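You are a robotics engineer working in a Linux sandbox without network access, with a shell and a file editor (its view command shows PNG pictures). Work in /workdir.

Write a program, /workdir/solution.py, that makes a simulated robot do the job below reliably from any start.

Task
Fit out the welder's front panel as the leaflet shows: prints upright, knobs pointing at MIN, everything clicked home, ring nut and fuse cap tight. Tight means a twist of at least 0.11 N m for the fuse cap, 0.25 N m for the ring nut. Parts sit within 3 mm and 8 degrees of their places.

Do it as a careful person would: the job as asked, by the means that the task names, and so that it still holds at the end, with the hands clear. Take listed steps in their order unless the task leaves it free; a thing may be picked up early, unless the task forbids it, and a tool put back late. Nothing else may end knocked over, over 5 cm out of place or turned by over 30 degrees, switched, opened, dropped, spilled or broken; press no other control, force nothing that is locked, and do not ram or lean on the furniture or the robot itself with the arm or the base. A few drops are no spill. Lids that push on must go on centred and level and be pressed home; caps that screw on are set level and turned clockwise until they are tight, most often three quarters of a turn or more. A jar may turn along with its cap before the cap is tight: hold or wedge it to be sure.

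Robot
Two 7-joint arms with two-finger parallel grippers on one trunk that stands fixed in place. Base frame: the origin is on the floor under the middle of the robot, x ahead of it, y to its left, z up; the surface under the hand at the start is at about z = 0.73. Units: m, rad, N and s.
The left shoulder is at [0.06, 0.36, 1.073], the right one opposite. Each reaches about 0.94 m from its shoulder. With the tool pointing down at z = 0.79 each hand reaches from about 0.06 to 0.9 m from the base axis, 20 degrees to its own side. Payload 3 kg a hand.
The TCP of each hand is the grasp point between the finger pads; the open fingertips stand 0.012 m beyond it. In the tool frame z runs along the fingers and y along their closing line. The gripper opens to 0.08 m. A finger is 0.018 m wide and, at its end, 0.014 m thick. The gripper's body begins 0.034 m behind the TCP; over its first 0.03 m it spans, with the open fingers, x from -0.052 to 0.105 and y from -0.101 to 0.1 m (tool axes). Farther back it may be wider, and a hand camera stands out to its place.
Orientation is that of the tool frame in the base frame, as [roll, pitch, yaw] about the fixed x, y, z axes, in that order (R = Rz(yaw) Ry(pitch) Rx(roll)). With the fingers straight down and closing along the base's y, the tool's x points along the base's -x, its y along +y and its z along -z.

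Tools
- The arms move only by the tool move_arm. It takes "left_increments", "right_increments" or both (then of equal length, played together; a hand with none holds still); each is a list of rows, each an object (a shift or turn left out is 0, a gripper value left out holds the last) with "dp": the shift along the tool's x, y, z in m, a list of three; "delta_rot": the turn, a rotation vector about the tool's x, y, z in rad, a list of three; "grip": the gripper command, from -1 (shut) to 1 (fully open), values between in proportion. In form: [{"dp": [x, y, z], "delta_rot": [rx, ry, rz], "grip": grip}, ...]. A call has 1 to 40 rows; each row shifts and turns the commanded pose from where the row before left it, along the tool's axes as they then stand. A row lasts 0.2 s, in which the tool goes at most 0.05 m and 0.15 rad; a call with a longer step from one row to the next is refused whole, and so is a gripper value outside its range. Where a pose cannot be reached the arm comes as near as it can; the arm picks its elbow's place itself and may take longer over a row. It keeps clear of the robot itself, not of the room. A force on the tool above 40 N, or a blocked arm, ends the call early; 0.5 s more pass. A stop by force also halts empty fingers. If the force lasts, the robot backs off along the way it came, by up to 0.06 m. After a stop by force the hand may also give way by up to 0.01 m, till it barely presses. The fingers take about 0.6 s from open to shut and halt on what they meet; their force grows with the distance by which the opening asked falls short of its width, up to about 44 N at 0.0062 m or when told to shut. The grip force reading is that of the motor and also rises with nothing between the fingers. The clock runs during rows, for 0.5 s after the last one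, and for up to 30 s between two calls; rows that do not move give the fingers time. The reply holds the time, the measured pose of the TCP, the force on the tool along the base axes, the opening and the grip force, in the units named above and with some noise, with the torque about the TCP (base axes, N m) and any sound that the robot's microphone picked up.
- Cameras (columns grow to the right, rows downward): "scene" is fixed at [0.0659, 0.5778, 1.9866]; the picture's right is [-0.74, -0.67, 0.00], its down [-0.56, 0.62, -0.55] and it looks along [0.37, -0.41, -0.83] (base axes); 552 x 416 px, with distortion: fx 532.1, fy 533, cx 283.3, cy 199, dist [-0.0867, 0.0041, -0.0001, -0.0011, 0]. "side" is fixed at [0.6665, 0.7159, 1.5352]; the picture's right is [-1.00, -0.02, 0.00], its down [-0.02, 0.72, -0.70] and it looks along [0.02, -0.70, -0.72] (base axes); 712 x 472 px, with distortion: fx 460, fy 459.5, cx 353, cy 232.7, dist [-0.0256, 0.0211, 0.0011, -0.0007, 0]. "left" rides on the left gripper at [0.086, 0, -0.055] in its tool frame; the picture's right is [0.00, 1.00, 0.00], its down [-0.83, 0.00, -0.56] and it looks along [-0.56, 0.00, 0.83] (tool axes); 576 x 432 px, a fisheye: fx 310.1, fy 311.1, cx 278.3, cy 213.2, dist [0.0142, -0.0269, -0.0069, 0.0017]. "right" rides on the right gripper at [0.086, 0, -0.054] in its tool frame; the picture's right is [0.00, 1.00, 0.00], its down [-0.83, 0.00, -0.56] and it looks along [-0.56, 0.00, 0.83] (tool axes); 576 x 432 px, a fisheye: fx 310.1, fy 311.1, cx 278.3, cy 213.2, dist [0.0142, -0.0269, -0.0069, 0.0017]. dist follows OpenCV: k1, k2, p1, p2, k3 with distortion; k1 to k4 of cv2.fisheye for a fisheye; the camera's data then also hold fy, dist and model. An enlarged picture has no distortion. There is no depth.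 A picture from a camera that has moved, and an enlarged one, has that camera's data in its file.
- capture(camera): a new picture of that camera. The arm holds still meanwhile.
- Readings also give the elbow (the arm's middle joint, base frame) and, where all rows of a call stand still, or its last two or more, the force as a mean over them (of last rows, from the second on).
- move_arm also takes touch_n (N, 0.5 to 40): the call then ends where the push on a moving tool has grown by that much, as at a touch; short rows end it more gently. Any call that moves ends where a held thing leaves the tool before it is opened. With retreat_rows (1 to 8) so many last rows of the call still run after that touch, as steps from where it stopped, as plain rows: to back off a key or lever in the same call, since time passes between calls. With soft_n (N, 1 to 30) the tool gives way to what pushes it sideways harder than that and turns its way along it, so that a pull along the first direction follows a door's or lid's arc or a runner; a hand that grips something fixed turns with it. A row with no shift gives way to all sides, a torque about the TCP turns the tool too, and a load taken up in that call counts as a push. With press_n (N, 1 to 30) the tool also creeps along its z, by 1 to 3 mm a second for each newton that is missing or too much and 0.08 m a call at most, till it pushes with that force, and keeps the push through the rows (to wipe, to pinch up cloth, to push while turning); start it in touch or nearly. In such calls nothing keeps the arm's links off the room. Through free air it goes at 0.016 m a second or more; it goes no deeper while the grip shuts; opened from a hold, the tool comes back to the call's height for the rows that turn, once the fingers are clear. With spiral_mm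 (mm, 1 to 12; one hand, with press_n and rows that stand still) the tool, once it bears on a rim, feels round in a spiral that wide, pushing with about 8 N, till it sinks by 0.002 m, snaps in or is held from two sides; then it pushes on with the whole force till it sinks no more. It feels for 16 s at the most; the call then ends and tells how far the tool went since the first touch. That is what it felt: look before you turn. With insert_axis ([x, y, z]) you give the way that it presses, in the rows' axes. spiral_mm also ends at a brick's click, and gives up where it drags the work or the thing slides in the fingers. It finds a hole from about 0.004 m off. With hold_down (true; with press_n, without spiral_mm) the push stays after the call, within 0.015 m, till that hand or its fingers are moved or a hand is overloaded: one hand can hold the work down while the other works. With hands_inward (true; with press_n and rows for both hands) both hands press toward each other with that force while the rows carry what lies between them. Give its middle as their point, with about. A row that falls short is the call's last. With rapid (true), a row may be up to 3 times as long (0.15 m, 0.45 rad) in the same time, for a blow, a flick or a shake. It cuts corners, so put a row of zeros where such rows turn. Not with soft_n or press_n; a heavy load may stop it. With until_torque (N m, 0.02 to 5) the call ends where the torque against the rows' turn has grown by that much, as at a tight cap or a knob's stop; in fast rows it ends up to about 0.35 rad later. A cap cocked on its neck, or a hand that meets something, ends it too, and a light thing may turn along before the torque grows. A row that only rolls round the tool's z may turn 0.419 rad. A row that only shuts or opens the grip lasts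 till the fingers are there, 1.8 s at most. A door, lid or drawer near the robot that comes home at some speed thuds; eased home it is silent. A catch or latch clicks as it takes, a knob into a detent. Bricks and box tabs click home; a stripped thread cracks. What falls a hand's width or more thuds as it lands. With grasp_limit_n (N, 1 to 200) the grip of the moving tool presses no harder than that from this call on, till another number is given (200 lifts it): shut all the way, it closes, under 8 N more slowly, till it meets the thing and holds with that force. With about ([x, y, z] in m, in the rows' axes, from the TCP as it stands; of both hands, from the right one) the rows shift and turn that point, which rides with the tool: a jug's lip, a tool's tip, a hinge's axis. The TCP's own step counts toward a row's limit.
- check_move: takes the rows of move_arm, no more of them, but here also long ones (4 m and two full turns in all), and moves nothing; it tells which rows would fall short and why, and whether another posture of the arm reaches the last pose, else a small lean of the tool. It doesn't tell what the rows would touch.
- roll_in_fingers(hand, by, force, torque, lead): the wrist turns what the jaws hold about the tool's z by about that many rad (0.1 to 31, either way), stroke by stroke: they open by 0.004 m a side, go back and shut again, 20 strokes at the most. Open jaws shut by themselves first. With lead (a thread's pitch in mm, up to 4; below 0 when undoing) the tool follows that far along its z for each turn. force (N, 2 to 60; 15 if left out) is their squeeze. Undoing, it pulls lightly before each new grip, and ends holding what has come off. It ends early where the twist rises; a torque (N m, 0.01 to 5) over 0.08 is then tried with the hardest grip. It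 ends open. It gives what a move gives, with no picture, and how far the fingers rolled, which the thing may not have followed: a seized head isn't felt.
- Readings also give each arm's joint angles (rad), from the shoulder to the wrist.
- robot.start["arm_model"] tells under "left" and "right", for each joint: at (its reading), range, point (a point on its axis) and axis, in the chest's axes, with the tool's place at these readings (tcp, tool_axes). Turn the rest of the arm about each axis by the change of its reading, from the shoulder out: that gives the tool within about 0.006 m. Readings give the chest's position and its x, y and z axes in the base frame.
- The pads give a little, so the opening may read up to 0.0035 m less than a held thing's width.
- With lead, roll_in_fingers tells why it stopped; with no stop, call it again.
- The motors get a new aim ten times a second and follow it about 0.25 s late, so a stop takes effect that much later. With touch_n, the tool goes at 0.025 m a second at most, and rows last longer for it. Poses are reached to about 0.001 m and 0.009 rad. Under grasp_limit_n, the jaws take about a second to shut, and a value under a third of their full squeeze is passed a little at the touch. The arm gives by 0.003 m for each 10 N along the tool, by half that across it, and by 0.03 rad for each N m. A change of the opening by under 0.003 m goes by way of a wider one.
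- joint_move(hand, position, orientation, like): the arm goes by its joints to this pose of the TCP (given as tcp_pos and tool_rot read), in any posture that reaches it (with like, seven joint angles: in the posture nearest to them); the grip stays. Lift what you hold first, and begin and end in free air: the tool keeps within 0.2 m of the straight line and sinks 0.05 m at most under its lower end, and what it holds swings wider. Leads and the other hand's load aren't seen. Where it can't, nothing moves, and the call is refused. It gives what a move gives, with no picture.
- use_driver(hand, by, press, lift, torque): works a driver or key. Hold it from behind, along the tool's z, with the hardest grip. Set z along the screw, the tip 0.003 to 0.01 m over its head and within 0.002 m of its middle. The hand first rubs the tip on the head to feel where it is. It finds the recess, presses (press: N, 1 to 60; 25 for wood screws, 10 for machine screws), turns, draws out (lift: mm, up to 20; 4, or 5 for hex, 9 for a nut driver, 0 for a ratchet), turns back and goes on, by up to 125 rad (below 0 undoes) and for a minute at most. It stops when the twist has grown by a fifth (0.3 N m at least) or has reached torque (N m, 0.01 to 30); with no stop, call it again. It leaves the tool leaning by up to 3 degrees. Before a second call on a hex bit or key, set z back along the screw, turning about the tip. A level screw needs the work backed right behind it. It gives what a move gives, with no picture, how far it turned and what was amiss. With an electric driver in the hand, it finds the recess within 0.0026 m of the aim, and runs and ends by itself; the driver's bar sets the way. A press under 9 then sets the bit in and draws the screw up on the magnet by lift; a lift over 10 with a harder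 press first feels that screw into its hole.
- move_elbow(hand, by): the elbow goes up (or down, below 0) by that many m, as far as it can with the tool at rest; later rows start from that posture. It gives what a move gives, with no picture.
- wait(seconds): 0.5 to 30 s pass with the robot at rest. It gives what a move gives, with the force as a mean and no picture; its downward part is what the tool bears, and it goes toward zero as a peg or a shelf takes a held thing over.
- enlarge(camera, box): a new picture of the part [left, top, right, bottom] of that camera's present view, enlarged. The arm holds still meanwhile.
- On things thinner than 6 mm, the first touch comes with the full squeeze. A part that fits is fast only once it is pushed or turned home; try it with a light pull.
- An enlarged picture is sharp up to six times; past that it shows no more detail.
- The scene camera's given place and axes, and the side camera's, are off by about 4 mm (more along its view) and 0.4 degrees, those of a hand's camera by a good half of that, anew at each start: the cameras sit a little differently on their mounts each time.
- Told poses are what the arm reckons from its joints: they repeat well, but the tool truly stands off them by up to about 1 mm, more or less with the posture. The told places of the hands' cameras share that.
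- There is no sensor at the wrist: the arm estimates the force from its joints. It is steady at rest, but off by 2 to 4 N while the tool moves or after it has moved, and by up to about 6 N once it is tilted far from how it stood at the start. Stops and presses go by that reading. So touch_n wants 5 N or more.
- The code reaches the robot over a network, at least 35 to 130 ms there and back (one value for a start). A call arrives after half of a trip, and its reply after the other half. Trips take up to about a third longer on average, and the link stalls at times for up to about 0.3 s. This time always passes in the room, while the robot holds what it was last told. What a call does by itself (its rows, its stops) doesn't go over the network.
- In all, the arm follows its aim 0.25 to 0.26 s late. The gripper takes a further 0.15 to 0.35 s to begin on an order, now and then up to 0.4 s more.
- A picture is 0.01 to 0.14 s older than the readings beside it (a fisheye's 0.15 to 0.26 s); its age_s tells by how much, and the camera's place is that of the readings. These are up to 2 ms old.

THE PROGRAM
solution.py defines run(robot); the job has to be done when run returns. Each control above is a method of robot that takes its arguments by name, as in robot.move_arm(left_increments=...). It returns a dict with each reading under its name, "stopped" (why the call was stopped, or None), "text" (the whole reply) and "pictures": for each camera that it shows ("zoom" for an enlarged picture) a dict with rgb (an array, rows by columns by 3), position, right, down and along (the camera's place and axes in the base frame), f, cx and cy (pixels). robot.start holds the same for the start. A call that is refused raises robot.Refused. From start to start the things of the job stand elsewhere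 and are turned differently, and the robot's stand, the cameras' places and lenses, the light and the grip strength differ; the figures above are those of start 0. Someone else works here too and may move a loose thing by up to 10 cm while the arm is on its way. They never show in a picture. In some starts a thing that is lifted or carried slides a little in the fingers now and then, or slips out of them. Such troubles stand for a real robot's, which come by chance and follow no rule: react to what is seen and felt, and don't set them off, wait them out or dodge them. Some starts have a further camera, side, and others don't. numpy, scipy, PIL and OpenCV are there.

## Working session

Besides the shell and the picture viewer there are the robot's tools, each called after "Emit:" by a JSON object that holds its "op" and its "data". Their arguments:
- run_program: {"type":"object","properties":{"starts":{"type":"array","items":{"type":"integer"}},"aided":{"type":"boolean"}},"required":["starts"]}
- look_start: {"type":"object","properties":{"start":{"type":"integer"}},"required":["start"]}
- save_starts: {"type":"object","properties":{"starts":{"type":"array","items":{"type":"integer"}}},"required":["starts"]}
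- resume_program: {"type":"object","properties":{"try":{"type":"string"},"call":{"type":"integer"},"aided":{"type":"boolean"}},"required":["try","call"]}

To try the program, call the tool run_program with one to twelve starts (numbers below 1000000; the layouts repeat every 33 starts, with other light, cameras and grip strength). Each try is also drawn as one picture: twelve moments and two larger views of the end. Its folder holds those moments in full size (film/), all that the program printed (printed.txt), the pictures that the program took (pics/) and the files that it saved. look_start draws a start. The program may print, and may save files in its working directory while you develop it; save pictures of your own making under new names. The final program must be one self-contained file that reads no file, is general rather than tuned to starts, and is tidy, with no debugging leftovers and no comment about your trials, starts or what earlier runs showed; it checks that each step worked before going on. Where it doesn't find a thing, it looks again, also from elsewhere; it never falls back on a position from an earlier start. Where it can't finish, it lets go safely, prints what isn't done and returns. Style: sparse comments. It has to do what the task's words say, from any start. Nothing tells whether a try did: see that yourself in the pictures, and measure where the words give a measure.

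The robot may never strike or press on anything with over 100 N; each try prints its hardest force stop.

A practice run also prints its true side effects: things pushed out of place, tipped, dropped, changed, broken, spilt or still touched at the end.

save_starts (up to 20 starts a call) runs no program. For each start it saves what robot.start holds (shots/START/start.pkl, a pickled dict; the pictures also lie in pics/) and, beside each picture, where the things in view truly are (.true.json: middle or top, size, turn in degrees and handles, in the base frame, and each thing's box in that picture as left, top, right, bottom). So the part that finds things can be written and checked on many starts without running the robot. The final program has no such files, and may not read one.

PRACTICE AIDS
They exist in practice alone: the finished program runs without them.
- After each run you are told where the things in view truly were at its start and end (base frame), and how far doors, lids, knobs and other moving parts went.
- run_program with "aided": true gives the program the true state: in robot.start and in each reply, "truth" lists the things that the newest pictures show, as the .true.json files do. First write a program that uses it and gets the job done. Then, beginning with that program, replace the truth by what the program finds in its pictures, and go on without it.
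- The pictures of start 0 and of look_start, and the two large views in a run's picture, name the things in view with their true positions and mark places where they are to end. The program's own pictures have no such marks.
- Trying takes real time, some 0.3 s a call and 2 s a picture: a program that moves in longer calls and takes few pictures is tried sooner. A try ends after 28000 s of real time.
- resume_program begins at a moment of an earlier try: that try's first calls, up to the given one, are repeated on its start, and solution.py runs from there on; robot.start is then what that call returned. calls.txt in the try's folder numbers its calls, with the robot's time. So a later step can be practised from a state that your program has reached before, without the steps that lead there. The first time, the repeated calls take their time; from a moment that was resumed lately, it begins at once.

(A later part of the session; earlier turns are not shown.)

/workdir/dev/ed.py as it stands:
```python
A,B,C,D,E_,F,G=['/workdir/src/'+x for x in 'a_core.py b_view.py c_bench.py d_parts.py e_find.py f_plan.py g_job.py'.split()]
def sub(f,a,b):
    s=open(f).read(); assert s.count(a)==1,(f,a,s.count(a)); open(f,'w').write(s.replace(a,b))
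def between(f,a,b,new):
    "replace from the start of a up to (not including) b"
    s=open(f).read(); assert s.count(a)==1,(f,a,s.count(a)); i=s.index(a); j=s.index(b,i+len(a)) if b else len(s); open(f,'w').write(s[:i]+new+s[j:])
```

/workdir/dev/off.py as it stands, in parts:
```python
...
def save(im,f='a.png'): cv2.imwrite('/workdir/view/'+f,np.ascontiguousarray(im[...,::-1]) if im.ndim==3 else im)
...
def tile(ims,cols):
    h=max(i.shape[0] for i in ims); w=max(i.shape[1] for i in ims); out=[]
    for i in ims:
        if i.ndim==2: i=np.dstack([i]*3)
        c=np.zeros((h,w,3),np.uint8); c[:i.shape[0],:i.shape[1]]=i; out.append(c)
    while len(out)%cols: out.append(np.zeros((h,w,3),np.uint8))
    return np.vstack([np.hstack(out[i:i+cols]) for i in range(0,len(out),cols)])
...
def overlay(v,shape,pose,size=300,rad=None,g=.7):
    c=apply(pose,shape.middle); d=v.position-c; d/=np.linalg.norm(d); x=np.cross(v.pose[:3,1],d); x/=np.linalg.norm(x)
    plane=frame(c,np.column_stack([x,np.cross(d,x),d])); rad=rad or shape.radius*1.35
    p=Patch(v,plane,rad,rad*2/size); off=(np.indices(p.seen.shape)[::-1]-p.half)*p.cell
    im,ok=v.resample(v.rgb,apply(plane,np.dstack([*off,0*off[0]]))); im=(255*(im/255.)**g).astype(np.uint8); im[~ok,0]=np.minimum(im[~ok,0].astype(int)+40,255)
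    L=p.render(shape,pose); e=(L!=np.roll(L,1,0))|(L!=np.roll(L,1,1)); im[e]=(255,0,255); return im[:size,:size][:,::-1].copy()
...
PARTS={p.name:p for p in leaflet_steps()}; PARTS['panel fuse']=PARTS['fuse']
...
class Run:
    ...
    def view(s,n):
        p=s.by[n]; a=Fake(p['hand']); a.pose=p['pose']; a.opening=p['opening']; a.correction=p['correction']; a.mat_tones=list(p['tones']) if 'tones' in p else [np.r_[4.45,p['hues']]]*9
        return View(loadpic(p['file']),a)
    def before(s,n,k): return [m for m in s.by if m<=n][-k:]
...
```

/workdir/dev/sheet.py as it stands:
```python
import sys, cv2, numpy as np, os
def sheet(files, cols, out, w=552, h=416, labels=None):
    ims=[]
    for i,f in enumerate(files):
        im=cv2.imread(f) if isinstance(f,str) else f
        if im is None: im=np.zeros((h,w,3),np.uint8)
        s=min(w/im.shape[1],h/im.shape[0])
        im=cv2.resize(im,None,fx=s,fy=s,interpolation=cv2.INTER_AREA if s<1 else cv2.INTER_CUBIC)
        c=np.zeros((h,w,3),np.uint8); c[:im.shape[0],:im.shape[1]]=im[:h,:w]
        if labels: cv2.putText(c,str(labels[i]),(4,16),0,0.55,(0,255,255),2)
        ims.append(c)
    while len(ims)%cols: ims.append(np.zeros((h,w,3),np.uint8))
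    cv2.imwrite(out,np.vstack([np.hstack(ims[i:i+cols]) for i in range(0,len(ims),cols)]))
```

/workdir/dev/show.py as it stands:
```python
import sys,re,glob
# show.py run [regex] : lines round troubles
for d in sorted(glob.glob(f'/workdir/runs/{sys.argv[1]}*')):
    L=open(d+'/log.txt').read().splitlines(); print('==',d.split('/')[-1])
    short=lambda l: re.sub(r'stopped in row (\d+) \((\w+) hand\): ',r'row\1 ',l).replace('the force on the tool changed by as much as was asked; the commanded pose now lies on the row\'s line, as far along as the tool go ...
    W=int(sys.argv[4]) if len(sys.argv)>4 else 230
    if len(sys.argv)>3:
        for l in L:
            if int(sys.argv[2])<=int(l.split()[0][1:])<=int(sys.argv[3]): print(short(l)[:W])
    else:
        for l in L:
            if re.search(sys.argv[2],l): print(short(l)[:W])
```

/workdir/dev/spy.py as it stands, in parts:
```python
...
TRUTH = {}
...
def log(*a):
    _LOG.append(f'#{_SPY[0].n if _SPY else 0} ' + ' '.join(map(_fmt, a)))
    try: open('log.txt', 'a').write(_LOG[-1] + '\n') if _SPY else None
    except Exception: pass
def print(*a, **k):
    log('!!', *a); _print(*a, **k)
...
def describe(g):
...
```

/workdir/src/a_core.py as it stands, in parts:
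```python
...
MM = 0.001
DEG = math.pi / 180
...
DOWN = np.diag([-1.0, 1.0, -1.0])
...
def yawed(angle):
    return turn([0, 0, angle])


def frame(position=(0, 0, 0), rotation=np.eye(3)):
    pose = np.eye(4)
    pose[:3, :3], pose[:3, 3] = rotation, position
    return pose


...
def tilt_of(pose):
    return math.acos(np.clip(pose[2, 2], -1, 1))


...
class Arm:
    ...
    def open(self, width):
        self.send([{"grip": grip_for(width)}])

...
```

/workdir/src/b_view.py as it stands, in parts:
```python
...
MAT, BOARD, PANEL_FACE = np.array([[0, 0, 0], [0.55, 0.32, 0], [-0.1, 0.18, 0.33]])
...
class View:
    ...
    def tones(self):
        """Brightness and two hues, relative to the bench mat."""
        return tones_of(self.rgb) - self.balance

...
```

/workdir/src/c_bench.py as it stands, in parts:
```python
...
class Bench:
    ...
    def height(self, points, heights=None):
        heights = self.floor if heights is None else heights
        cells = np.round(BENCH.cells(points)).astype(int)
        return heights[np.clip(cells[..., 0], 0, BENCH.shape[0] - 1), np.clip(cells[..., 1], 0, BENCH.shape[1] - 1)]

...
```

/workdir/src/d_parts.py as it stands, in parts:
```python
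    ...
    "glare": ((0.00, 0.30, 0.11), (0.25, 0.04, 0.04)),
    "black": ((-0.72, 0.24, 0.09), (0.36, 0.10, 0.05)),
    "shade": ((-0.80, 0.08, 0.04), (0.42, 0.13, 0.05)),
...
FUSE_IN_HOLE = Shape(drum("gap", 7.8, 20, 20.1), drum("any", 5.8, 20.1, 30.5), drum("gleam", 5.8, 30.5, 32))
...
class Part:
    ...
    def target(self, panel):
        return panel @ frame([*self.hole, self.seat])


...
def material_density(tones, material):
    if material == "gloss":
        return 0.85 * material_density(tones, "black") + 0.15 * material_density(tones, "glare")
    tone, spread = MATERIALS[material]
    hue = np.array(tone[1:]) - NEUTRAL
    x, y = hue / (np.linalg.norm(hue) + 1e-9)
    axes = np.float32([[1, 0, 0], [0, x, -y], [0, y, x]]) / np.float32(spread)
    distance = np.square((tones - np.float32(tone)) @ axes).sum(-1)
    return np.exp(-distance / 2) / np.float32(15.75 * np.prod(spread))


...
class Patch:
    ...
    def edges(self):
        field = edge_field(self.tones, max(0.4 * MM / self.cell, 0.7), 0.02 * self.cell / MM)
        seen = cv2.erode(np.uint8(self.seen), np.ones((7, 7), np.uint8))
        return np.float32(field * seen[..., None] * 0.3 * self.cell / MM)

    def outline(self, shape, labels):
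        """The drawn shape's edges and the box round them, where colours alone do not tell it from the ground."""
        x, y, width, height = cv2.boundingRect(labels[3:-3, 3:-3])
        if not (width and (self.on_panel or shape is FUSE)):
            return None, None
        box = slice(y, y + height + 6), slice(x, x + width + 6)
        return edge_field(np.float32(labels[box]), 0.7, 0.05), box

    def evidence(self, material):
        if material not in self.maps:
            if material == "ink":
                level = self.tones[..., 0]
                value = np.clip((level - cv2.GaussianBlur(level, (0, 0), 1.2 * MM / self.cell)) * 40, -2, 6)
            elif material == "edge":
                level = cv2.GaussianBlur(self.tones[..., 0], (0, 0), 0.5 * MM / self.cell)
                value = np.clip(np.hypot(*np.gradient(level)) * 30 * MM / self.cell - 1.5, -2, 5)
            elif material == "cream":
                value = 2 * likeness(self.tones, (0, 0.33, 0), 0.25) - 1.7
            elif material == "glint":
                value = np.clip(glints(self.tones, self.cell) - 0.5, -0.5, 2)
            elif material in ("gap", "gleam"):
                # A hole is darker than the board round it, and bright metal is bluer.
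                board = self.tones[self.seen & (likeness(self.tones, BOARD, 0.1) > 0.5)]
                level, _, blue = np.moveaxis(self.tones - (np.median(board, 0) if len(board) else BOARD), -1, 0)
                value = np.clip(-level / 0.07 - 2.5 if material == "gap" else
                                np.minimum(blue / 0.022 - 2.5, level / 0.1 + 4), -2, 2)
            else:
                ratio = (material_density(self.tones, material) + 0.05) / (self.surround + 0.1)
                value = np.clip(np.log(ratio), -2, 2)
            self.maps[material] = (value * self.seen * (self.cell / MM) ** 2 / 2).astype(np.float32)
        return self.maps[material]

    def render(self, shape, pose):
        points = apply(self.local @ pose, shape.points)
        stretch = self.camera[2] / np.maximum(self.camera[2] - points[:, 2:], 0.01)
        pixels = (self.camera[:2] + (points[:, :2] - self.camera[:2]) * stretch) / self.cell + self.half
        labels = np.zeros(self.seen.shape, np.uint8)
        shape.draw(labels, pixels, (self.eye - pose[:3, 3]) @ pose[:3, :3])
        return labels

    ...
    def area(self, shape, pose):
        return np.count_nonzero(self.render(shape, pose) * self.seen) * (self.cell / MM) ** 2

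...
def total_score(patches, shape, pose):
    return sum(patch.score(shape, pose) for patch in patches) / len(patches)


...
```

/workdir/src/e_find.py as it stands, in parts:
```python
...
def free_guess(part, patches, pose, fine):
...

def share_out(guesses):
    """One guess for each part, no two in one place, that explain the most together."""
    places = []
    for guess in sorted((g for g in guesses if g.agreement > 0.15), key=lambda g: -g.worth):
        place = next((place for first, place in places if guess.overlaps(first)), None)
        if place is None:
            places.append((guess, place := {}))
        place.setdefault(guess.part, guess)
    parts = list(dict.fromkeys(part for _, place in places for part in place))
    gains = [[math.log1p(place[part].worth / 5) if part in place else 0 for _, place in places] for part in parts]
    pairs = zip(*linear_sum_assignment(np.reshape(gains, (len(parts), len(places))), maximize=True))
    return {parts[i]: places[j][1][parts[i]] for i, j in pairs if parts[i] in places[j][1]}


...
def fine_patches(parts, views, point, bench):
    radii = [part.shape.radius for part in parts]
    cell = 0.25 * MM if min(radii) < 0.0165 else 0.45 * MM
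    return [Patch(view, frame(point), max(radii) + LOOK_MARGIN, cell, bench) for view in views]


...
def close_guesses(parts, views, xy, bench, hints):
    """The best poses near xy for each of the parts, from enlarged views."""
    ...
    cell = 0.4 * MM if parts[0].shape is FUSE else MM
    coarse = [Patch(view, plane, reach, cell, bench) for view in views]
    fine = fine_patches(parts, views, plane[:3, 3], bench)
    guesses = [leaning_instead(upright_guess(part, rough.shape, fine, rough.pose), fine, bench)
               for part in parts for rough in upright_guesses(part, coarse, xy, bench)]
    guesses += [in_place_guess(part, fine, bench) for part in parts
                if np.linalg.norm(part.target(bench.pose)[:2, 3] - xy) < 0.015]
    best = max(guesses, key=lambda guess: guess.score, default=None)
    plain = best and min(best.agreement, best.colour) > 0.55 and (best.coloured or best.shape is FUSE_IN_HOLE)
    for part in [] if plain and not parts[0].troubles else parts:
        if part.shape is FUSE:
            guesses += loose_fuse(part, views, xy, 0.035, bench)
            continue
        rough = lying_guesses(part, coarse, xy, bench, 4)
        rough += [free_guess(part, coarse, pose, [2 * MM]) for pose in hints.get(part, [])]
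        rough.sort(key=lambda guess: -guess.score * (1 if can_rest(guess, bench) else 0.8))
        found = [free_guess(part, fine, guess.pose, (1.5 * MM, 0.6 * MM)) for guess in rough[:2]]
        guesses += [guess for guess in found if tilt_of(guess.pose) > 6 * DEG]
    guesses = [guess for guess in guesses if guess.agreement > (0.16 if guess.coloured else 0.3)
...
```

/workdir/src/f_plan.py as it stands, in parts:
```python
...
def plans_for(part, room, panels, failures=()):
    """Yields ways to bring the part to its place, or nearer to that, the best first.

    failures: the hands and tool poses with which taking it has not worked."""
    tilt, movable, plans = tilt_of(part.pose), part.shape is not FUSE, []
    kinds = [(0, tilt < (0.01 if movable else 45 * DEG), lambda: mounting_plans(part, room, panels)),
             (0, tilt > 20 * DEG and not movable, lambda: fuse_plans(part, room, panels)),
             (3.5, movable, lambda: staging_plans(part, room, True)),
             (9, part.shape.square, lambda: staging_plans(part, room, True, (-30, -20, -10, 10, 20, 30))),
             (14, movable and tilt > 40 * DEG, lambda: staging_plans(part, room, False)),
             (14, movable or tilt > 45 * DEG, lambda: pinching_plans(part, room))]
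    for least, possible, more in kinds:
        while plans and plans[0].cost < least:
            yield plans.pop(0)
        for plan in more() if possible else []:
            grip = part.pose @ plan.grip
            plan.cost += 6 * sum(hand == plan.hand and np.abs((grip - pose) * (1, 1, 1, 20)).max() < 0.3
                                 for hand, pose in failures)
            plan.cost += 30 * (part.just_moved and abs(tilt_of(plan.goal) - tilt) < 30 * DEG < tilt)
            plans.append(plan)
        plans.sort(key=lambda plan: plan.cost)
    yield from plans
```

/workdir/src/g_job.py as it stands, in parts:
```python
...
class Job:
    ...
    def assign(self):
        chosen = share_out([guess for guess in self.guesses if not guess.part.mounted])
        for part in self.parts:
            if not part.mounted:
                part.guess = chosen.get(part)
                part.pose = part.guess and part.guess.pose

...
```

```bash
cd /workdir; python3 dev/show.py 027_start167 1140 1510 200 | grep -v "joint_move" | cut -c1-200
```

```text
== 027_start167
#1140 plan minus terminal right final 0.3 pitch 0 at [0.0 0.0 31.0] w 31 open 43 rel 43 goal [0.6434 0.0289 0.7538] tilt 0
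#1142 last look 79/92/w1093 e-0.4,-0.6 bare 0.15 there 0.80 alone [-0.2027 0.0742 0]
#1147 grip 31.1 of 31.1 [0.6, 0, 2.8]
#1148   . move_arm None row4 the held thing left the tool [[0.527, -0.011, 0.806]]
#1149 !! the minus terminal slipped out of the fingers
#1157 search rin:50/50/w24 FAR@0.619,0.032 T53/0 fuf:35/35/w74 FAR@0.796,-0.203 T89/90 mit:82/53/w544 e0.0,-0.4 T76/74 vok:68/89/w422 e1.2,-0.8,z-2.9 y-5.1 spk:69/96/w580 e1.4,-0.6 y-7.1
#1164 inspect minus terminal right 3 [minus terminal:86/81/w2404 e-0.1,-0.6 T72/74, minus terminal:86/81/w2371 e-0.1,-0.6 T72/74, voltage knob:73/33/w52 FAR@0.503,-0.006 T169/0]
#1167 plan minus terminal left stage 4.7 pitch 65 at [0.0 4.0 24.0] w 31 open 43 rel 43 goal [0.4513 -0.0023 0.7317] tilt 10
#1169 last look 72/74/w483 e-0.1,-0.6 T72/74 bare 0.08 there 0.92 alone [1.5 1.3 0.0]
#1175 grip 31.1 of 31.4 [1.1, 0.9, 1.1]
#1178 put down [-0.2882 0.558 0.6683] None
#1186 inspect minus terminal left 3 [minus terminal:85/91/w4069 e1.9,-0.3]
#1187 plan minus terminal left stage 2.5 pitch 0 at [0.0 0.0 26.0] w 31 open 43 rel 43 goal [0.45 0 0.73] tilt 0
#1189 last look 82/88/w1157 e1.9,-0.3 bare 0.09 there 0.83 alone [-0.2306 -0.0045 0]
#1193 grip 31.4 of 31.4 [0.4, 0.9, -0.2]
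#1196 put down [1.1 0.6 0.7] None
#1206 inspect minus terminal right 3 [minus terminal:82/95/w3923 e-0.5,0.1]
#1209 plan minus terminal right stage 2.5 pitch 0 at [0.0 0.0 26.0] w 31 open 43 rel 43 goal [0.45 0 0.73] tilt 0
#1211 last look 80/90/w1120 e-0.5,0.1 bare 0.14 there 0.81 alone [-0.0541 -0.1985 0]
#1216 grip 31.4 of 31.4 [1.5, 0, -1.3]
#1219   . move_arm None row5 touch [[0.451, -0, 0.756]]
#1220 put down [0.6 -0 0.4] None
#1230 inspect minus terminal left 3 [minus terminal:85/92/w4170 e2.1,0.2]
#1233 plan minus terminal right stage 2.5 pitch 0 at [0.0 0.0 26.0] w 31 open 43 rel 43 goal [0.45 0 0.73] tilt 0
#1235 last look 67/74/w654 e2.1,0.2 bare 0.17 there 0.82 alone [-1.5 -0.8 0.0]
#1241 grip 31.4 of 31.4 [1.5, 1.7, 1.7]
#1244   . move_arm None row6 touch [[0.451, -0.001, 0.757]]
#1245 put down [0.7 -0.8 1.2] None
#1255 inspect minus terminal left 3 [minus terminal:86/92/w4184 e1.8,-0.6]
#1256 plan minus terminal left stage 2.5 pitch 0 at [0.0 0.0 26.0] w 31 open 43 rel 43 goal [0.45 0 0.73] tilt 0
#1258 last look 80/85/w1053 e1.8,-0.6 bare 0.09 there 0.83 alone [-0.4305 0.2325 0]
#1263 grip 31.4 of 31.4 [0.1, 1.3, -0.8]
#1266   . move_arm None row5 touch [[0.45, -0, 0.756]]
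#1267 put down [-0.3 -0.5 0.1] None
#1277 inspect minus terminal right 3 [minus terminal:83/94/w3975 e-0.5,-0.5]
#1280 plan minus terminal left stage 2.5 pitch 0 at [0.0 0.0 26.0] w 31 open 43 rel 43 goal [0.45 0 0.73] tilt 0
#1282 last look 61/64/w476 e-0.5,-0.5 bare 0.14 there 0.82 alone [1.9 0.8 0.0]
#1288 grip 31.4 of 31.4 [-0.1, 2.4, -1.6]
#1291 put down [0.5 -0.6 0.6] None
#1301 inspect minus terminal right 3 [minus terminal:82/95/w3881 e0.2,-0.2]
#1304 plan minus terminal left stage 2.5 pitch 0 at [0.0 0.0 26.0] w 31 open 43 rel 43 goal [0.45 0 0.73] tilt 0
#1306 last look 69/72/w668 e0.2,-0.2 bare 0.11 there 0.83 alone [1.4 0.4 0.0]
#1310 grip 31.4 of 31.4 [-0.3, 0.9, -0.7]
#1313 put down [-0.5 0.1 1.1] None
#1321 inspect minus terminal left 3 [minus terminal:84/88/w3900 e1.5,-0.2]
#1324 plan minus terminal right stage 2.5 pitch 0 at [0.0 0.0 26.0] w 31 open 43 rel 43 goal [0.45 0 0.73] tilt 0
#1326 last look 67/74/w651 e1.5,-0.2 bare 0.17 there 0.81 alone [-1.7 -0.7 0.0]
#1331 grip 31.4 of 31.4 [-0.4, 0.5, 2.2]
#1334 put down [0.6 -0.4 0] None
#1344 inspect minus terminal left 3 [minus terminal:85/92/w4123 e1.4,-0.4]
#1345 plan minus terminal left stage 2.5 pitch 0 at [0.0 0.0 26.0] w 31 open 43 rel 43 goal [0.45 0 0.73] tilt 0
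#1347 last look 83/90/w1224 e1.4,-0.4 bare 0.09 there 0.83 alone [0.0564 0.0112 0]
#1353 grip 31.4 of 31.4 [0.4, 1, 0.8]
#1356 put down [0.5 0.3 0.1] None
#1364 inspect minus terminal left 3 [minus terminal:86/90/w4106 e1.2,-0.1]
#1367 plan minus terminal right stage 2.5 pitch 0 at [0.0 0.0 26.0] w 31 open 43 rel 43 goal [0.45 0 0.73] tilt 0
#1369 last look 72/79/w811 e1.2,-0.1 bare 0.16 there 0.82 alone [-1.29 -0.3791 0]
#1374 grip 31.4 of 31.4 [0.2, 2.6, 2.4]
#1377 put down [-0.3 0 0.2] None
#1387 inspect minus terminal left 3 [minus terminal:85/91/w4090 e1.6,0.4]
#1390 plan minus terminal right stage 2.5 pitch 0 at [0.0 0.0 26.0] w 31 open 43 rel 43 goal [0.45 0 0.73] tilt 0
#1392 last look 68/76/w679 e1.6,0.4 bare 0.18 there 0.82 alone [-1.5 -0.7 0.0]
#1397 grip 31.4 of 31.4 [0.4, 1.3, 3.5]
#1400 put down [0.5 0.6 0.7] None
#1408 inspect minus terminal right 3 [minus terminal:82/94/w3829 e0.4,-1.3]
#1411 plan minus terminal left stage 2.5 pitch 0 at [0.0 0.0 26.0] w 31 open 43 rel 43 goal [0.45 0 0.73] tilt 0
#1413 last look 63/63/w504 e0.4,-1.3 bare 0.13 there 0.83 alone [1.7 0.9 0.0]
#1419 grip 31.4 of 31.4 [-0.4, 0.8, 0.1]
#1422 put down [-0.1 0.1 0.3] None
#1432 inspect minus terminal right 3 [minus terminal:82/94/w3835 e-0.6,0.1]
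#1435 plan minus terminal right stage 2.5 pitch 0 at [0.0 0.0 26.0] w 31 open 43 rel 43 goal [0.45 0 0.73] tilt 0
#1437 last look 81/91/w1152 e-0.6,0.1 bare 0.14 there 0.82 alone [0.1689 0.0325 0]
#1442 grip 31.4 of 31.4 [1.5, 1.3, 1]
#1445 put down [0 0.2 0.1] None
#1447 !! not done: the minus terminal
#1453 inspect voltage knob left 2 [voltage knob:75/59/w1255 e1.3,-0.3 y0.2, voltage knob:67/54/w88 e1.8,-0.4,z-2.9 y1.9]
#1454 plan voltage knob left final 0.3 pitch 0 at [0.0 0.0 18.0] w 23 open 35 rel 35 goal [0.7151 0.0185 0.7728] tilt 0
#1456 last look 87/94/w992 e1.3,-0.3 y0.2 bare 0.00 there 0.90 alone [0.2504 0.1385 0]
#1456 turned 60/60/w216 e1.5,-0.3 y-0.3
#1462 grip 23.0 of 23.4 [-1.3, 1.7, 0.6]
#1467 DROP voltage knob [0.7005 0.0408 0.8654]
#1467 !! the voltage knob slipped out of the fingers
#1475 search rin:29/29/w0 FAR@0.835,-0.216 T86/0 fuf:35/35/w74 FAR@0.796,-0.203 T89/90 mit:60/60/w216 e0.0,-0.9 vok:39/65/w49 FAR@0.782,0.030 T8/101 spk:69/96/w580 e1.4,0.4 y-7.1
#1481 inspect voltage knob left 3 [voltage knob:29/61/w106 FAR@0.781,0.028 T19/101, voltage knob:28/61/w105 FAR@0.781,0.029 T17/101]
#1481 !! there is no way to take the voltage knob
#1487 inspect voltage knob left 3 [voltage knob:24/62/w71 FAR@0.781,0.029 T13/101, voltage knob:24/62/w70 FAR@0.781,0.028 T14/101]
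#1487 !! there is no way to take the voltage knob
#1493 inspect voltage knob left 3 [voltage knob:24/62/w70 FAR@0.781,0.028 T15/101, voltage knob:24/62/w68 FAR@0.781,0.028 T14/101]
#1493 !! there is no way to take the voltage knob
#1499 inspect voltage knob left 3 [voltage knob:19/59/w45 FAR@0.780,0.028 T16/101, voltage knob:18/56/w28 FAR@0.781,0.028 T22/101]
#1499 !! there is no way to take the voltage knob
#1505 inspect voltage knob left 3 [voltage knob:18/57/w39 FAR@0.781,0.028 T22/101, voltage knob:18/56/w37 FAR@0.782,0.027 T23/101]
#1505 !! there is no way to take the voltage knob
#1505 !! not done: the voltage knob
#1509 inspect speed knob left 2 [speed knob:88/91/w2617 e1.5,0.5 y2.1, speed knob:76/73/w127 e1.9,0.7,z-2.9 y-1.8]
#1510 plan speed knob left final 0.2 pitch 0 at [0.0 0.0 18.0] w 23 open 35 rel 35 goal [0.7152 -0.0515 0.7728] tilt 0
```

```bash
cd /workdir; python3 - <<'E'
exec(open('/workdir/dev/ed.py').read())
sub(G,'''        chosen = share_out([guess for guess in self.guesses if not guess.part.mounted])
''','''        chosen = share_out([guess for guess in self.guesses if plausible(guess, self.bench)])
''')
sub(E_,'''def share_out(guesses):''','''def plausible(guess, bench):
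    """Only a part that has been in trouble can lie on the panel, and then not on what is mounted there."""
    part = guess.part
    if part.mounted or not bench.height(guess.middle, bench.panel):
        return not part.mounted
    in_place = np.linalg.norm((part.target(bench.pose)[:3, 3] - guess.middle)[:2]) < 0.012
    return in_place or part.troubles and not bench.height(guess.middle, bench.taken)


def share_out(guesses):''')
sub(E_,'''    plain = best and min(best.agreement, best.colour) > 0.55 and (best.coloured or best.shape is FUSE_IN_HOLE)
    for part in [] if plain and not parts[0].troubles else parts:
''','''    plain = best and (best.coloured and min(best.agreement, best.colour) > 0.55 and not parts[0].troubles
                      or best.shape is FUSE_IN_HOLE and best.agreement > 0.3)
    for part in [] if plain else parts:
''')
sub(F,'''            plan.cost += 30 * (part.just_moved and abs(tilt_of(plan.goal) - tilt) < 30 * DEG < tilt)
''','''            plan.cost += 30 * (part.just_moved and not plan.final and abs(tilt_of(plan.goal) - tilt) < 30 * DEG)
''')
E
python3 dev/show.py 027_start168 80 300 240 | grep -v joint_move;  python3 dev/show.py 027_start197 120 260 240 | grep -v joint_move; python3 dev/show.py 027_start173 660 720 240 | grep -v joint_move
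```

```text
== 027_start168
#81 grip 29.1 of 30.0 [-0.5, 2, -0.7]
#86 DROP volt meter [0.7258 0.0178 0.8654]
#86 !! the volt meter slipped out of the fingers
#92 inspect volt meter right 3 []
#102 search vom:NONE amm:72/97/w1110 e1.2,-1.5 y0.9 gar:69/92/w692 e0.4,-1.2 y1.4 por:81/97/w1197 e-0.4,-1.8 y1.6 rel:37/74/w37 e0.6,0.1 ovl:62/92/w180 e0.7,0.3 inb:91/90/w983 e0.3,0.2 toc:81/92/w1195 e0.3,-0.7 y-12.4 rin:93/93/w2575 e0.6,0
#142 search vom:46/33/w136 e-0.1,-1.4 T172/180 amm:69/97/w1039 e1.0,-1.4 y1.5 gar:73/91/w776 e0.1,-1.1 y-0.2 por:83/96/w1246 e-0.4,-1.8 y1.1 rel:44/81/w84 e-0.0,0.8 ovl:65/94/w205 e0.3,-0.9 inb:91/90/w999 e0.2,0.7 toc:81/91/w1182 e0.3,-0.7 
#148 inspect volt meter right 3 [gas rocker:55/43/w125 FAR@0.735,-0.052 y97.5, gas rocker:57/43/w68 FAR@0.737,-0.050 T12/0, gas rocker:57/44/w66 FAR@0.737,-0.050 T10/0]
#157 comb [0.6601 -0.0699] [43/33/w133 e-0.7,0.3 T176/180, 44/33/w118 e0.1,0.8 T177/180, 60/33/w49 FAR@0.615,-0.234 T70/180, 27/33/w49 e-0.2,0.2 T176/180]
#165 inspect volt meter right 3 [gas rocker:51/38/w86 FAR@0.735,-0.052 y97.4, gas rocker:54/38/w53 FAR@0.737,-0.050 T11/0, gas rocker:54/38/w52 FAR@0.737,-0.050 T11/0]
#174 inspect volt meter right 3 []
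#182 inspect volt meter right 3 []
#190 inspect volt meter right 3 []
#199 inspect volt meter right 3 []
#208 inspect volt meter right 3 []
#208 !! the volt meter is not to be found
#208 !! not done: the volt meter
#214 inspect amp meter left 2 [amp meter:89/97/w5613 e0.9,-1.2 y0.6]
#215 plan amp meter left final 0.4 pitch 0 at [0.0 0.0 30.2] w 30 open 42 rel 42 goal [0.7264 -0.0523 0.7535] tilt 0
#217 last look 85/94/w1704 e0.9,-1.2 y0.6 bare 0.05 there 0.91 alone [-0.4047 0.0909 0]
#223 grip 29.1 of 30.0 [-1.8, 0.9, 0]
#228 in hand amp meter [[0.4 1.6 -0.3], tilt, 0, yaw, -90]
#229   . move_arm None row3 touch [[0.727, -0.053, 0.824]]
#231 insert 3 [0.3 -3.1 40.4]  29.1 [-1.4, 3.8, 9] 
#233   . move_arm None row3 the force on the tool passed its limit at 46 N (the readings are from after the stop) [[0.729, -0.058, 0.823]]
#235 insert 6 [3.6 0.5 39.8]  29.1 [-5.6, 2.3, 8.9] 
#238   . move_arm None row3 touch [[0.731, -0.05, 0.824]]
#240 !! the amp meter does not go in
#251 search vom:NONE amm:NONE gar:73/91/w776 e0.1,-1.1 y-0.2 por:83/96/w1246 e-0.4,-1.8 y1.1 rel:44/81/w84 e-0.0,0.8 ovl:65/94/w205 e0.3,-0.9 inb:91/90/w999 e0.2,0.7 toc:81/91/w1182 e0.3,-0.7 y-34.4 rin:94/94/w2627 e0.9,0.2 fuf:NONE fuc:93/
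#291 search vom:22/33/w1 FAR@0.242,-0.626 T68/180 amm:36/45/w107 e14.9,1.3,z4.3 T79/33 gar:76/94/w867 e0.3,-1.2 y-0.8 por:82/97/w1232 e-0.4,-1.9 y1.5 rel:43/87/w88 e0.6,1.0 ovl:67/94/w219 e0.7,-0.4 inb:91/90/w990 e0.3,0.2 toc:81/92/w1205 e1
#297 inspect amp meter right 3 [ring nut:37/37/w319 FAR@0.747,-0.045 T22/0, ring nut:37/37/w286 FAR@0.747,-0.045 T165/0, gas rocker:57/35/w55 FAR@0.755,-0.048 T15/0]
== 027_start197
#122 grip 47.7 of 49.0 [-0.4, 0.7, -1.4]
#127 DROP amp meter [0.7249 0.0474 0.8652]
#127 !! the amp meter slipped out of the fingers
#133 inspect amp meter left 3 []
#141 search amm:40/33/w5 FAR@0.731,-0.067 T140/180 gar:79/90/w1083 e0.3,-0.1 y-1.0 por:47/65/w316 e0.6,-0.2 y1.8 rel:52/81/w117 e-0.6,-0.2 ovl:60/89/w162 e0.1,0.9 inb:95/94/w1098 e0.1,1.1 toc:82/92/w1137 e-0.0,-0.2 y28.0 rin:88/88/w2077 e0.
#181 search amm:26/33/w44 e1.1,1.4 T168/180 gar:77/91/w1052 e-0.2,-1.0 y3.1 por:60/91/w802 e0.3,0.1 y-2.1 rel:50/82/w110 e0.1,0.4 ovl:60/89/w158 e0.2,0.9 inb:93/92/w1055 e0.1,1.1 toc:82/92/w1124 e-0.1,-0.1 y-4.8 rin:87/87/w2028 e0.4,-0.1 fu
#190 inspect amp meter left 3 [gas rocker:32/-0/w26 FAR@0.716,0.067 T11/0]
#196 comb [0.6598 0.03] [67/33/w80 FAR@0.689,0.201 T162/180, 31/33/w69 e-0.2,0.3 T175/180, 24/33/w26 e2.1,3.2,z-11.7 T122/180, 55/33/w25 FAR@0.731,0.208 T71/180]
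#202 inspect amp meter left 3 []
#208 inspect amp meter left 3 [gas rocker:33/4/w29 FAR@0.716,0.067 T9/0]
#214 inspect amp meter left 3 []
#220 inspect amp meter left 3 []
#233 inspect amp meter right 3 []
#241 inspect amp meter left 3 []
#252 inspect amp meter right 3 []
#252 !! the amp meter is not to be found
#252 !! not done: the amp meter
#260 inspect gas rocker right 3 [gas rocker:97/95/w5416 e0.8,0.6 y0.1, gas rocker:83/-22/w361 e2.1,0.7,z-1.1 T177/0, gas rocker:83/-22/w361 e2.1,0.7,z-1.1 T177/0]
== 027_start173
#661 grip 23.1 of 23.4 [-0.2, 0.9, 0.7]
#666 DROP voltage knob [0.6492 0.0406 0.8651]
#666 !! the voltage knob slipped out of the fingers
#674 search vok:28/3/w2 FAR@0.670,-0.119 T130/180 spk:70/97/w570 e0.0,-0.9 y-3.3
#714 search vok:49/94/w139 FAR@0.732,-0.169 T8/180 spk:72/95/w595 e0.4,-1.0 y-2.8
#720 inspect voltage knob right 3 []
```

```bash
cd /workdir; export OMP_NUM_THREADS=1; rm -f view/a.png; cat > /tmp/c1.py <<'E'
exec(open('/workdir/dev/off.py').read())
ims=[]
for run,n,name in (('027_start168',148,'volt meter'),('027_start197',190,'amp meter')):
    R=Run(run); ns=R.before(n,3); V=[R.view(k) for k in ns]; p=PARTS[name]
    for k in ns: TRUTH.update(R.by[k]['truth'])
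    t=TRUTH[name]; print(t); R.B.floor=R.B.unfitted; R.B.taken[:]=False
    fine=fine_patches([p],V,np.array(t['centre']),R.B)
    best=max((frame(np.array(t['centre'])-(yawed(a*DEG)@DOWN)@p.shape.middle,yawed(a*DEG)@DOWN) for a in range(0,180,3)),key=lambda q:total_score(fine,p.shape,q))
    g=free_guess(p,fine,best,(1.5*MM,.6*MM)); print(describe(g),g.score)
    p.troubles=1
    G=close_guesses([p],V,np.array(t['centre'][:2]),R.B,{p:[best]}); print([describe(g) for g in G])
    ims+=[overlay(v,p.shape,g.pose,330,g=.5) for v in V]
save(tile(ims,3))
E
python3 /tmp/c1.py
```

```text
{'name': 'volt meter', 'centre': [0.736, -0.045, 0.782], 'size': [0.049, 0.03, 0.024], 'yaw': -111.0, 'tilt': 180, 'foot_top_z': [0.77, 0.794]}
14/33/w14 e-0.3,0.4 T175/180 283.4991861979167
[]
{'name': 'amp meter', 'centre': [0.709, 0.07, 0.782], 'size': [0.049, 0.03, 0.024], 'yaw': -14.0, 'tilt': 180, 'foot_top_z': [0.77, 0.794]}
-3/33/w0 e-0.4,-0.3,z-1.5 T174/180 -58.45429484049479
[]
```

View /workdir/view/a.png

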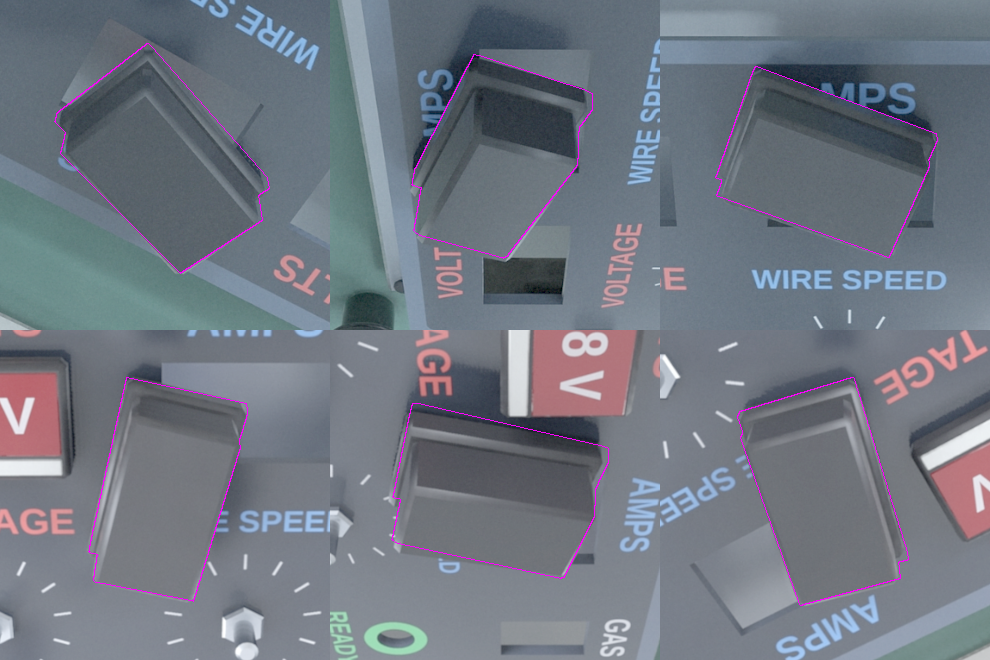

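```bash
cd /workdir; export OMP_NUM_THREADS=1; rm -f view/a.png; cat > /tmp/c2.py <<'E'
exec(open('/workdir/dev/off.py').read())
ims=[]
for run,n,name in (('027_start168',148,'volt meter'),('027_start197',190,'amp meter')):
    R=Run(run); ns=R.before(n,3); V=[R.view(k) for k in ns]; p=PARTS[name]
    for k in ns: TRUTH.update(R.by[k]['truth'])
    t=TRUTH[name]; R.B.floor=R.B.unfitted; R.B.taken[:]=False
    fine=fine_patches([p],V,np.array(t['centre']),R.B)
    best=max((frame(np.array(t['centre'])-(yawed(a*DEG)@DOWN)@p.shape.middle,yawed(a*DEG)@DOWN) for a in range(0,180,3)),key=lambda q:total_score(fine,p.shape,q))
    for f in fine:
        L=f.render(p.shape,best); o,box=f.outline(p.shape,L)
        ins=cv2.erode(np.uint8(L>0),np.ones((9,9)))>0; out=(cv2.dilate(np.uint8(L>0),np.ones((21,21)))==0)&f.seen
        print(np.median(f.tones[ins],0),f.tones[ins].std(0),np.median(f.tones[out],0),'outline',np.vdot(o,f.edges[box]).round(),'colour',f.evidence('black')[L>0].sum().round(),'area',f.area(p.shape,best))
        ims.append(np.uint8(np.clip(f.evidence('black')/(f.cell/MM)**2*2*60+128,0,255)))
        ims.append(np.uint8(np.clip((f.tones[...,1]-.2)*600+128,0,255)))
save(tile(ims,6))
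print(PANEL_FACE)
E
python3 /tmp/c2.py
```

```text
[-0.447  0.291  0.134] [0.156 0.015 0.018] [-0.135  0.226  0.164] outline 257.0 colour 674.0 area 1819.2600000000002
[-0.173  0.296  0.127] [0.405 0.023 0.033] [-0.002  0.253  0.149] outline 154.0 colour -32.0 area 2368.8450000000003
[-0.075  0.298  0.128] [0.273 0.033 0.03 ] [0.148 0.259 0.178] outline 149.0 colour -605.0 area 1832.6250000000002
[-0.37   0.298  0.124] [0.191 0.01  0.008] [-0.252  0.263  0.173] outline 256.0 colour -350.0 area 1688.4450000000002
[-0.227  0.296  0.132] [0.259 0.017 0.017] [0.052 0.259 0.158] outline 230.0 colour -252.0 area 2659.635
[-0.279  0.293  0.13 ] [0.139 0.01  0.013] [-0.064  0.254  0.17 ] outline 232.0 colour -546.0 area 1719.0225
[-0.1   0.18  0.33]
```

View /workdir/view/a.png

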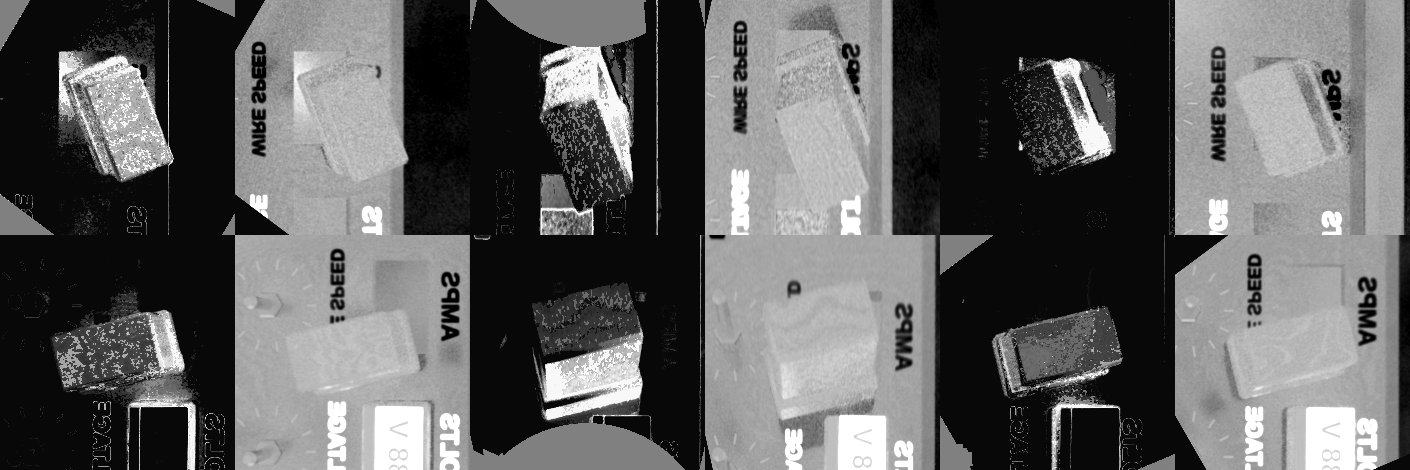

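```bash
cd /workdir; export OMP_NUM_THREADS=1; python3 - <<'E'
exec(open('/workdir/dev/ed.py').read())
sub(D,'''    if material == "gloss":
        return 0.85 * material_density(tones, "black") + 0.15 * material_density(tones, "glare")
''','''    if material == "gloss":
        return 0.85 * material_density(tones, "black") + 0.15 * material_density(tones, "glare")
    if material == "unlike panel":
        return material_density(tones, "gloss") + 0.5 * material_density(tones, "sheen")
''')
sub(D,'''    "black": ((-0.72''','''    "sheen": ((-0.30, 0.295, 0.125), (0.30, 0.02, 0.02)),
    "black": ((-0.72''')
sub(D,'''                ratio = (material_density(self.tones, material) + 0.05) / (self.surround + 0.1)
''','''                look = "unlike panel" if self.on_panel and material in ("black", "gloss") else material
                ratio = (material_density(self.tones, look) + 0.05) / (self.surround + 0.1)
''')
E
python3 /tmp/c1.py; cat > /tmp/c3.py <<'E'
exec(open('/workdir/dev/off.py').read())
import re
# replay look_around / sweep searches after drops on the panel
for d in sorted(glob.glob('/workdir/runs/02[57]*')):
    if not os.path.exists(d+'/data.pkl'): continue
    R=Run(d.split('/')[-1]); L=open(d+'/log.txt').read().splitlines(); mounted=[]
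    for i,l in enumerate(L):
        m=re.match(r'#(\d+) mounted (.*)',l)
        if m: mounted.append(m[2])
        m=re.match(r'#(\d+) !! the (.*) slipped',l)
        if not m or m[2]=='fuse': continue
        n=int(m[1]); ts=[p['truth'][m[2]] for p in R.pics if p['n']>n and m[2] in p['truth']]
        if not ts or not R.B.height(np.array(ts[0]['centre']),R.B.panel): continue
        nxt=[x for x in L[i+1:] if re.match(r'#\d+ (search|inspect|comb)',x)][:4]
        print(d[-12:],n,m[2],ts[0]['centre'],ts[0]['tilt'],[' '.join(x.split()[:2]) for x in nxt])
E
python3 /tmp/c3.py
```

```text
{'name': 'volt meter', 'centre': [0.736, -0.045, 0.782], 'size': [0.049, 0.03, 0.024], 'yaw': -111.0, 'tilt': 180, 'foot_top_z': [0.77, 0.794]}
93/33/w590 e-0.4,0.3 T180/180 1892.3424886067708
['95/33/w1752 e-0.5,0.2 T178/180', '95/33/w1760 e-0.4,0.6 T178/180']
{'name': 'amp meter', 'centre': [0.709, 0.07, 0.782], 'size': [0.049, 0.03, 0.024], 'yaw': -14.0, 'tilt': 180, 'foot_top_z': [0.77, 0.794]}
100/33/w667 e-0.6,-0.1 T179/180 2005.5064697265625
['101/33/w1964 e-0.7,-0.1 T179/180', '101/33/w1972 e-0.6,-0.1 T179/180']
025_start135 261 ready lens [0.558, -0.159, 0.785] 0 ['#273 search', '#316 search', '#322 inspect', '#347 inspect']
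025_start140 81 volt meter [0.74, 0.008, 0.784] 89 ['#88 inspect', '#111 inspect', '#138 inspect', '#158 inspect']
025_start140 153 amp meter [0.717, -0.042, 0.782] 0 ['#158 inspect', '#191 inspect', '#214 inspect', '#234 inspect']
025_start143 178 power rocker [0.688, 0.029, 0.785] 0 ['#197 search', '#202 inspect', '#227 inspect', '#257 inspect']
025_start144 115 amp meter [0.7, -0.03, 0.784] 81 ['#119 inspect', '#129 search', '#170 search', '#179 inspect']
025_start144 293 overheat lens [0.619, -0.135, 0.785] 0 ['#297 inspect', '#307 search', '#347 search', '#352 inspect']
025_start156 125 amp meter [0.774, -0.027, 0.782] 0 ['#132 inspect', '#142 search', '#151 inspect', '#178 inspect']
025_start156 201 gas rocker [0.769, -0.082, 0.785] 0 ['#207 inspect', '#234 inspect', '#257 inspect', '#289 inspect']
025_start160 239 gas rocker [0.738, -0.053, 0.785] 0 ['#247 inspect', '#257 search', '#264 inspect', '#289 inspect']
025_start160 305 power rocker [0.774, -0.116, 0.782] 51 ['#309 inspect', '#337 inspect', '#373 inspect', '#399 inspect']
025_start160 1048 plus terminal [0.649, 0.07, 0.785] 0 ['#1055 inspect', '#1067 search', '#1075 inspect', '#1103 inspect']
025_start162 361 overheat lens [0.676, -0.138, 0.778] 80 ['#365 inspect', '#376 search', '#418 search', '#426 inspect']
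025_start164 159 amp meter [0.686, 0.076, 0.782] 0 ['#163 inspect', '#171 search', '#175 inspect', '#208 inspect']
025_start164 422 insulating bush [0.604, 0.008, 0.791] 0 ['#426 inspect', '#465 inspect', '#490 inspect', '#512 inspect']
027_start166 174 amp meter [0.559, 0.011, 0.782] 0 ['#185 search', '#225 search', '#233 inspect', '#259 inspect']
027_start166 273 gas rocker [0.716, -0.073, 0.786] 82 ['#285 search', '#325 search', '#332 inspect', '#354 inspect']
027_start167 242 ready lens [0.702, -0.133, 0.778] 80 ['#251 search', '#258 inspect', '#298 search', '#304 inspect']
027_start167 1467 voltage knob [0.707, 0.049, 0.784] 101 ['#1475 search', '#1481 inspect', '#1487 inspect', '#1493 inspect']
027_start168 86 volt meter [0.736, -0.045, 0.782] 180 ['#92 inspect', '#102 search', '#142 search', '#148 inspect']
027_start168 1157 voltage knob [0.636, 0.049, 0.783] 99 ['#1165 search', '#1205 search', '#1213 inspect', '#1238 inspect']
027_start172 84 volt meter [0.752, -0.083, 0.782] 0 ['#90 inspect', '#99 search', '#106 inspect', '#131 inspect']
027_start172 221 ready lens [0.763, -0.291, 0.785] 0 ['#229 search', '#235 inspect', '#260 inspect', '#286 inspect']
027_start172 736 minus terminal [0.643, -0.038, 0.785] 0 ['#742 inspect', '#752 search', '#792 search', '#800 inspect']
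027_start173 578 plus terminal [0.576, -0.007, 0.785] 0 ['#586 inspect', '#605 inspect', '#631 inspect', '#653 inspect']
027_start173 666 voltage knob [0.634, -0.008, 0.779] 180 ['#674 search', '#714 search', '#720 inspect', '#728 inspect']
027_start177 414 torch connector [0.593, -0.115, 0.806] 0 ['#422 inspect', '#444 inspect', '#477 inspect', '#500 search']
027_start197 127 amp meter [0.709, 0.07, 0.782] 180 ['#133 inspect', '#141 search', '#181 search', '#190 inspect']
027_start197 415 ready lens [0.62, -0.091, 0.785] 0 ['#426 search', '#434 inspect', '#468 inspect', '#494 inspect']
```

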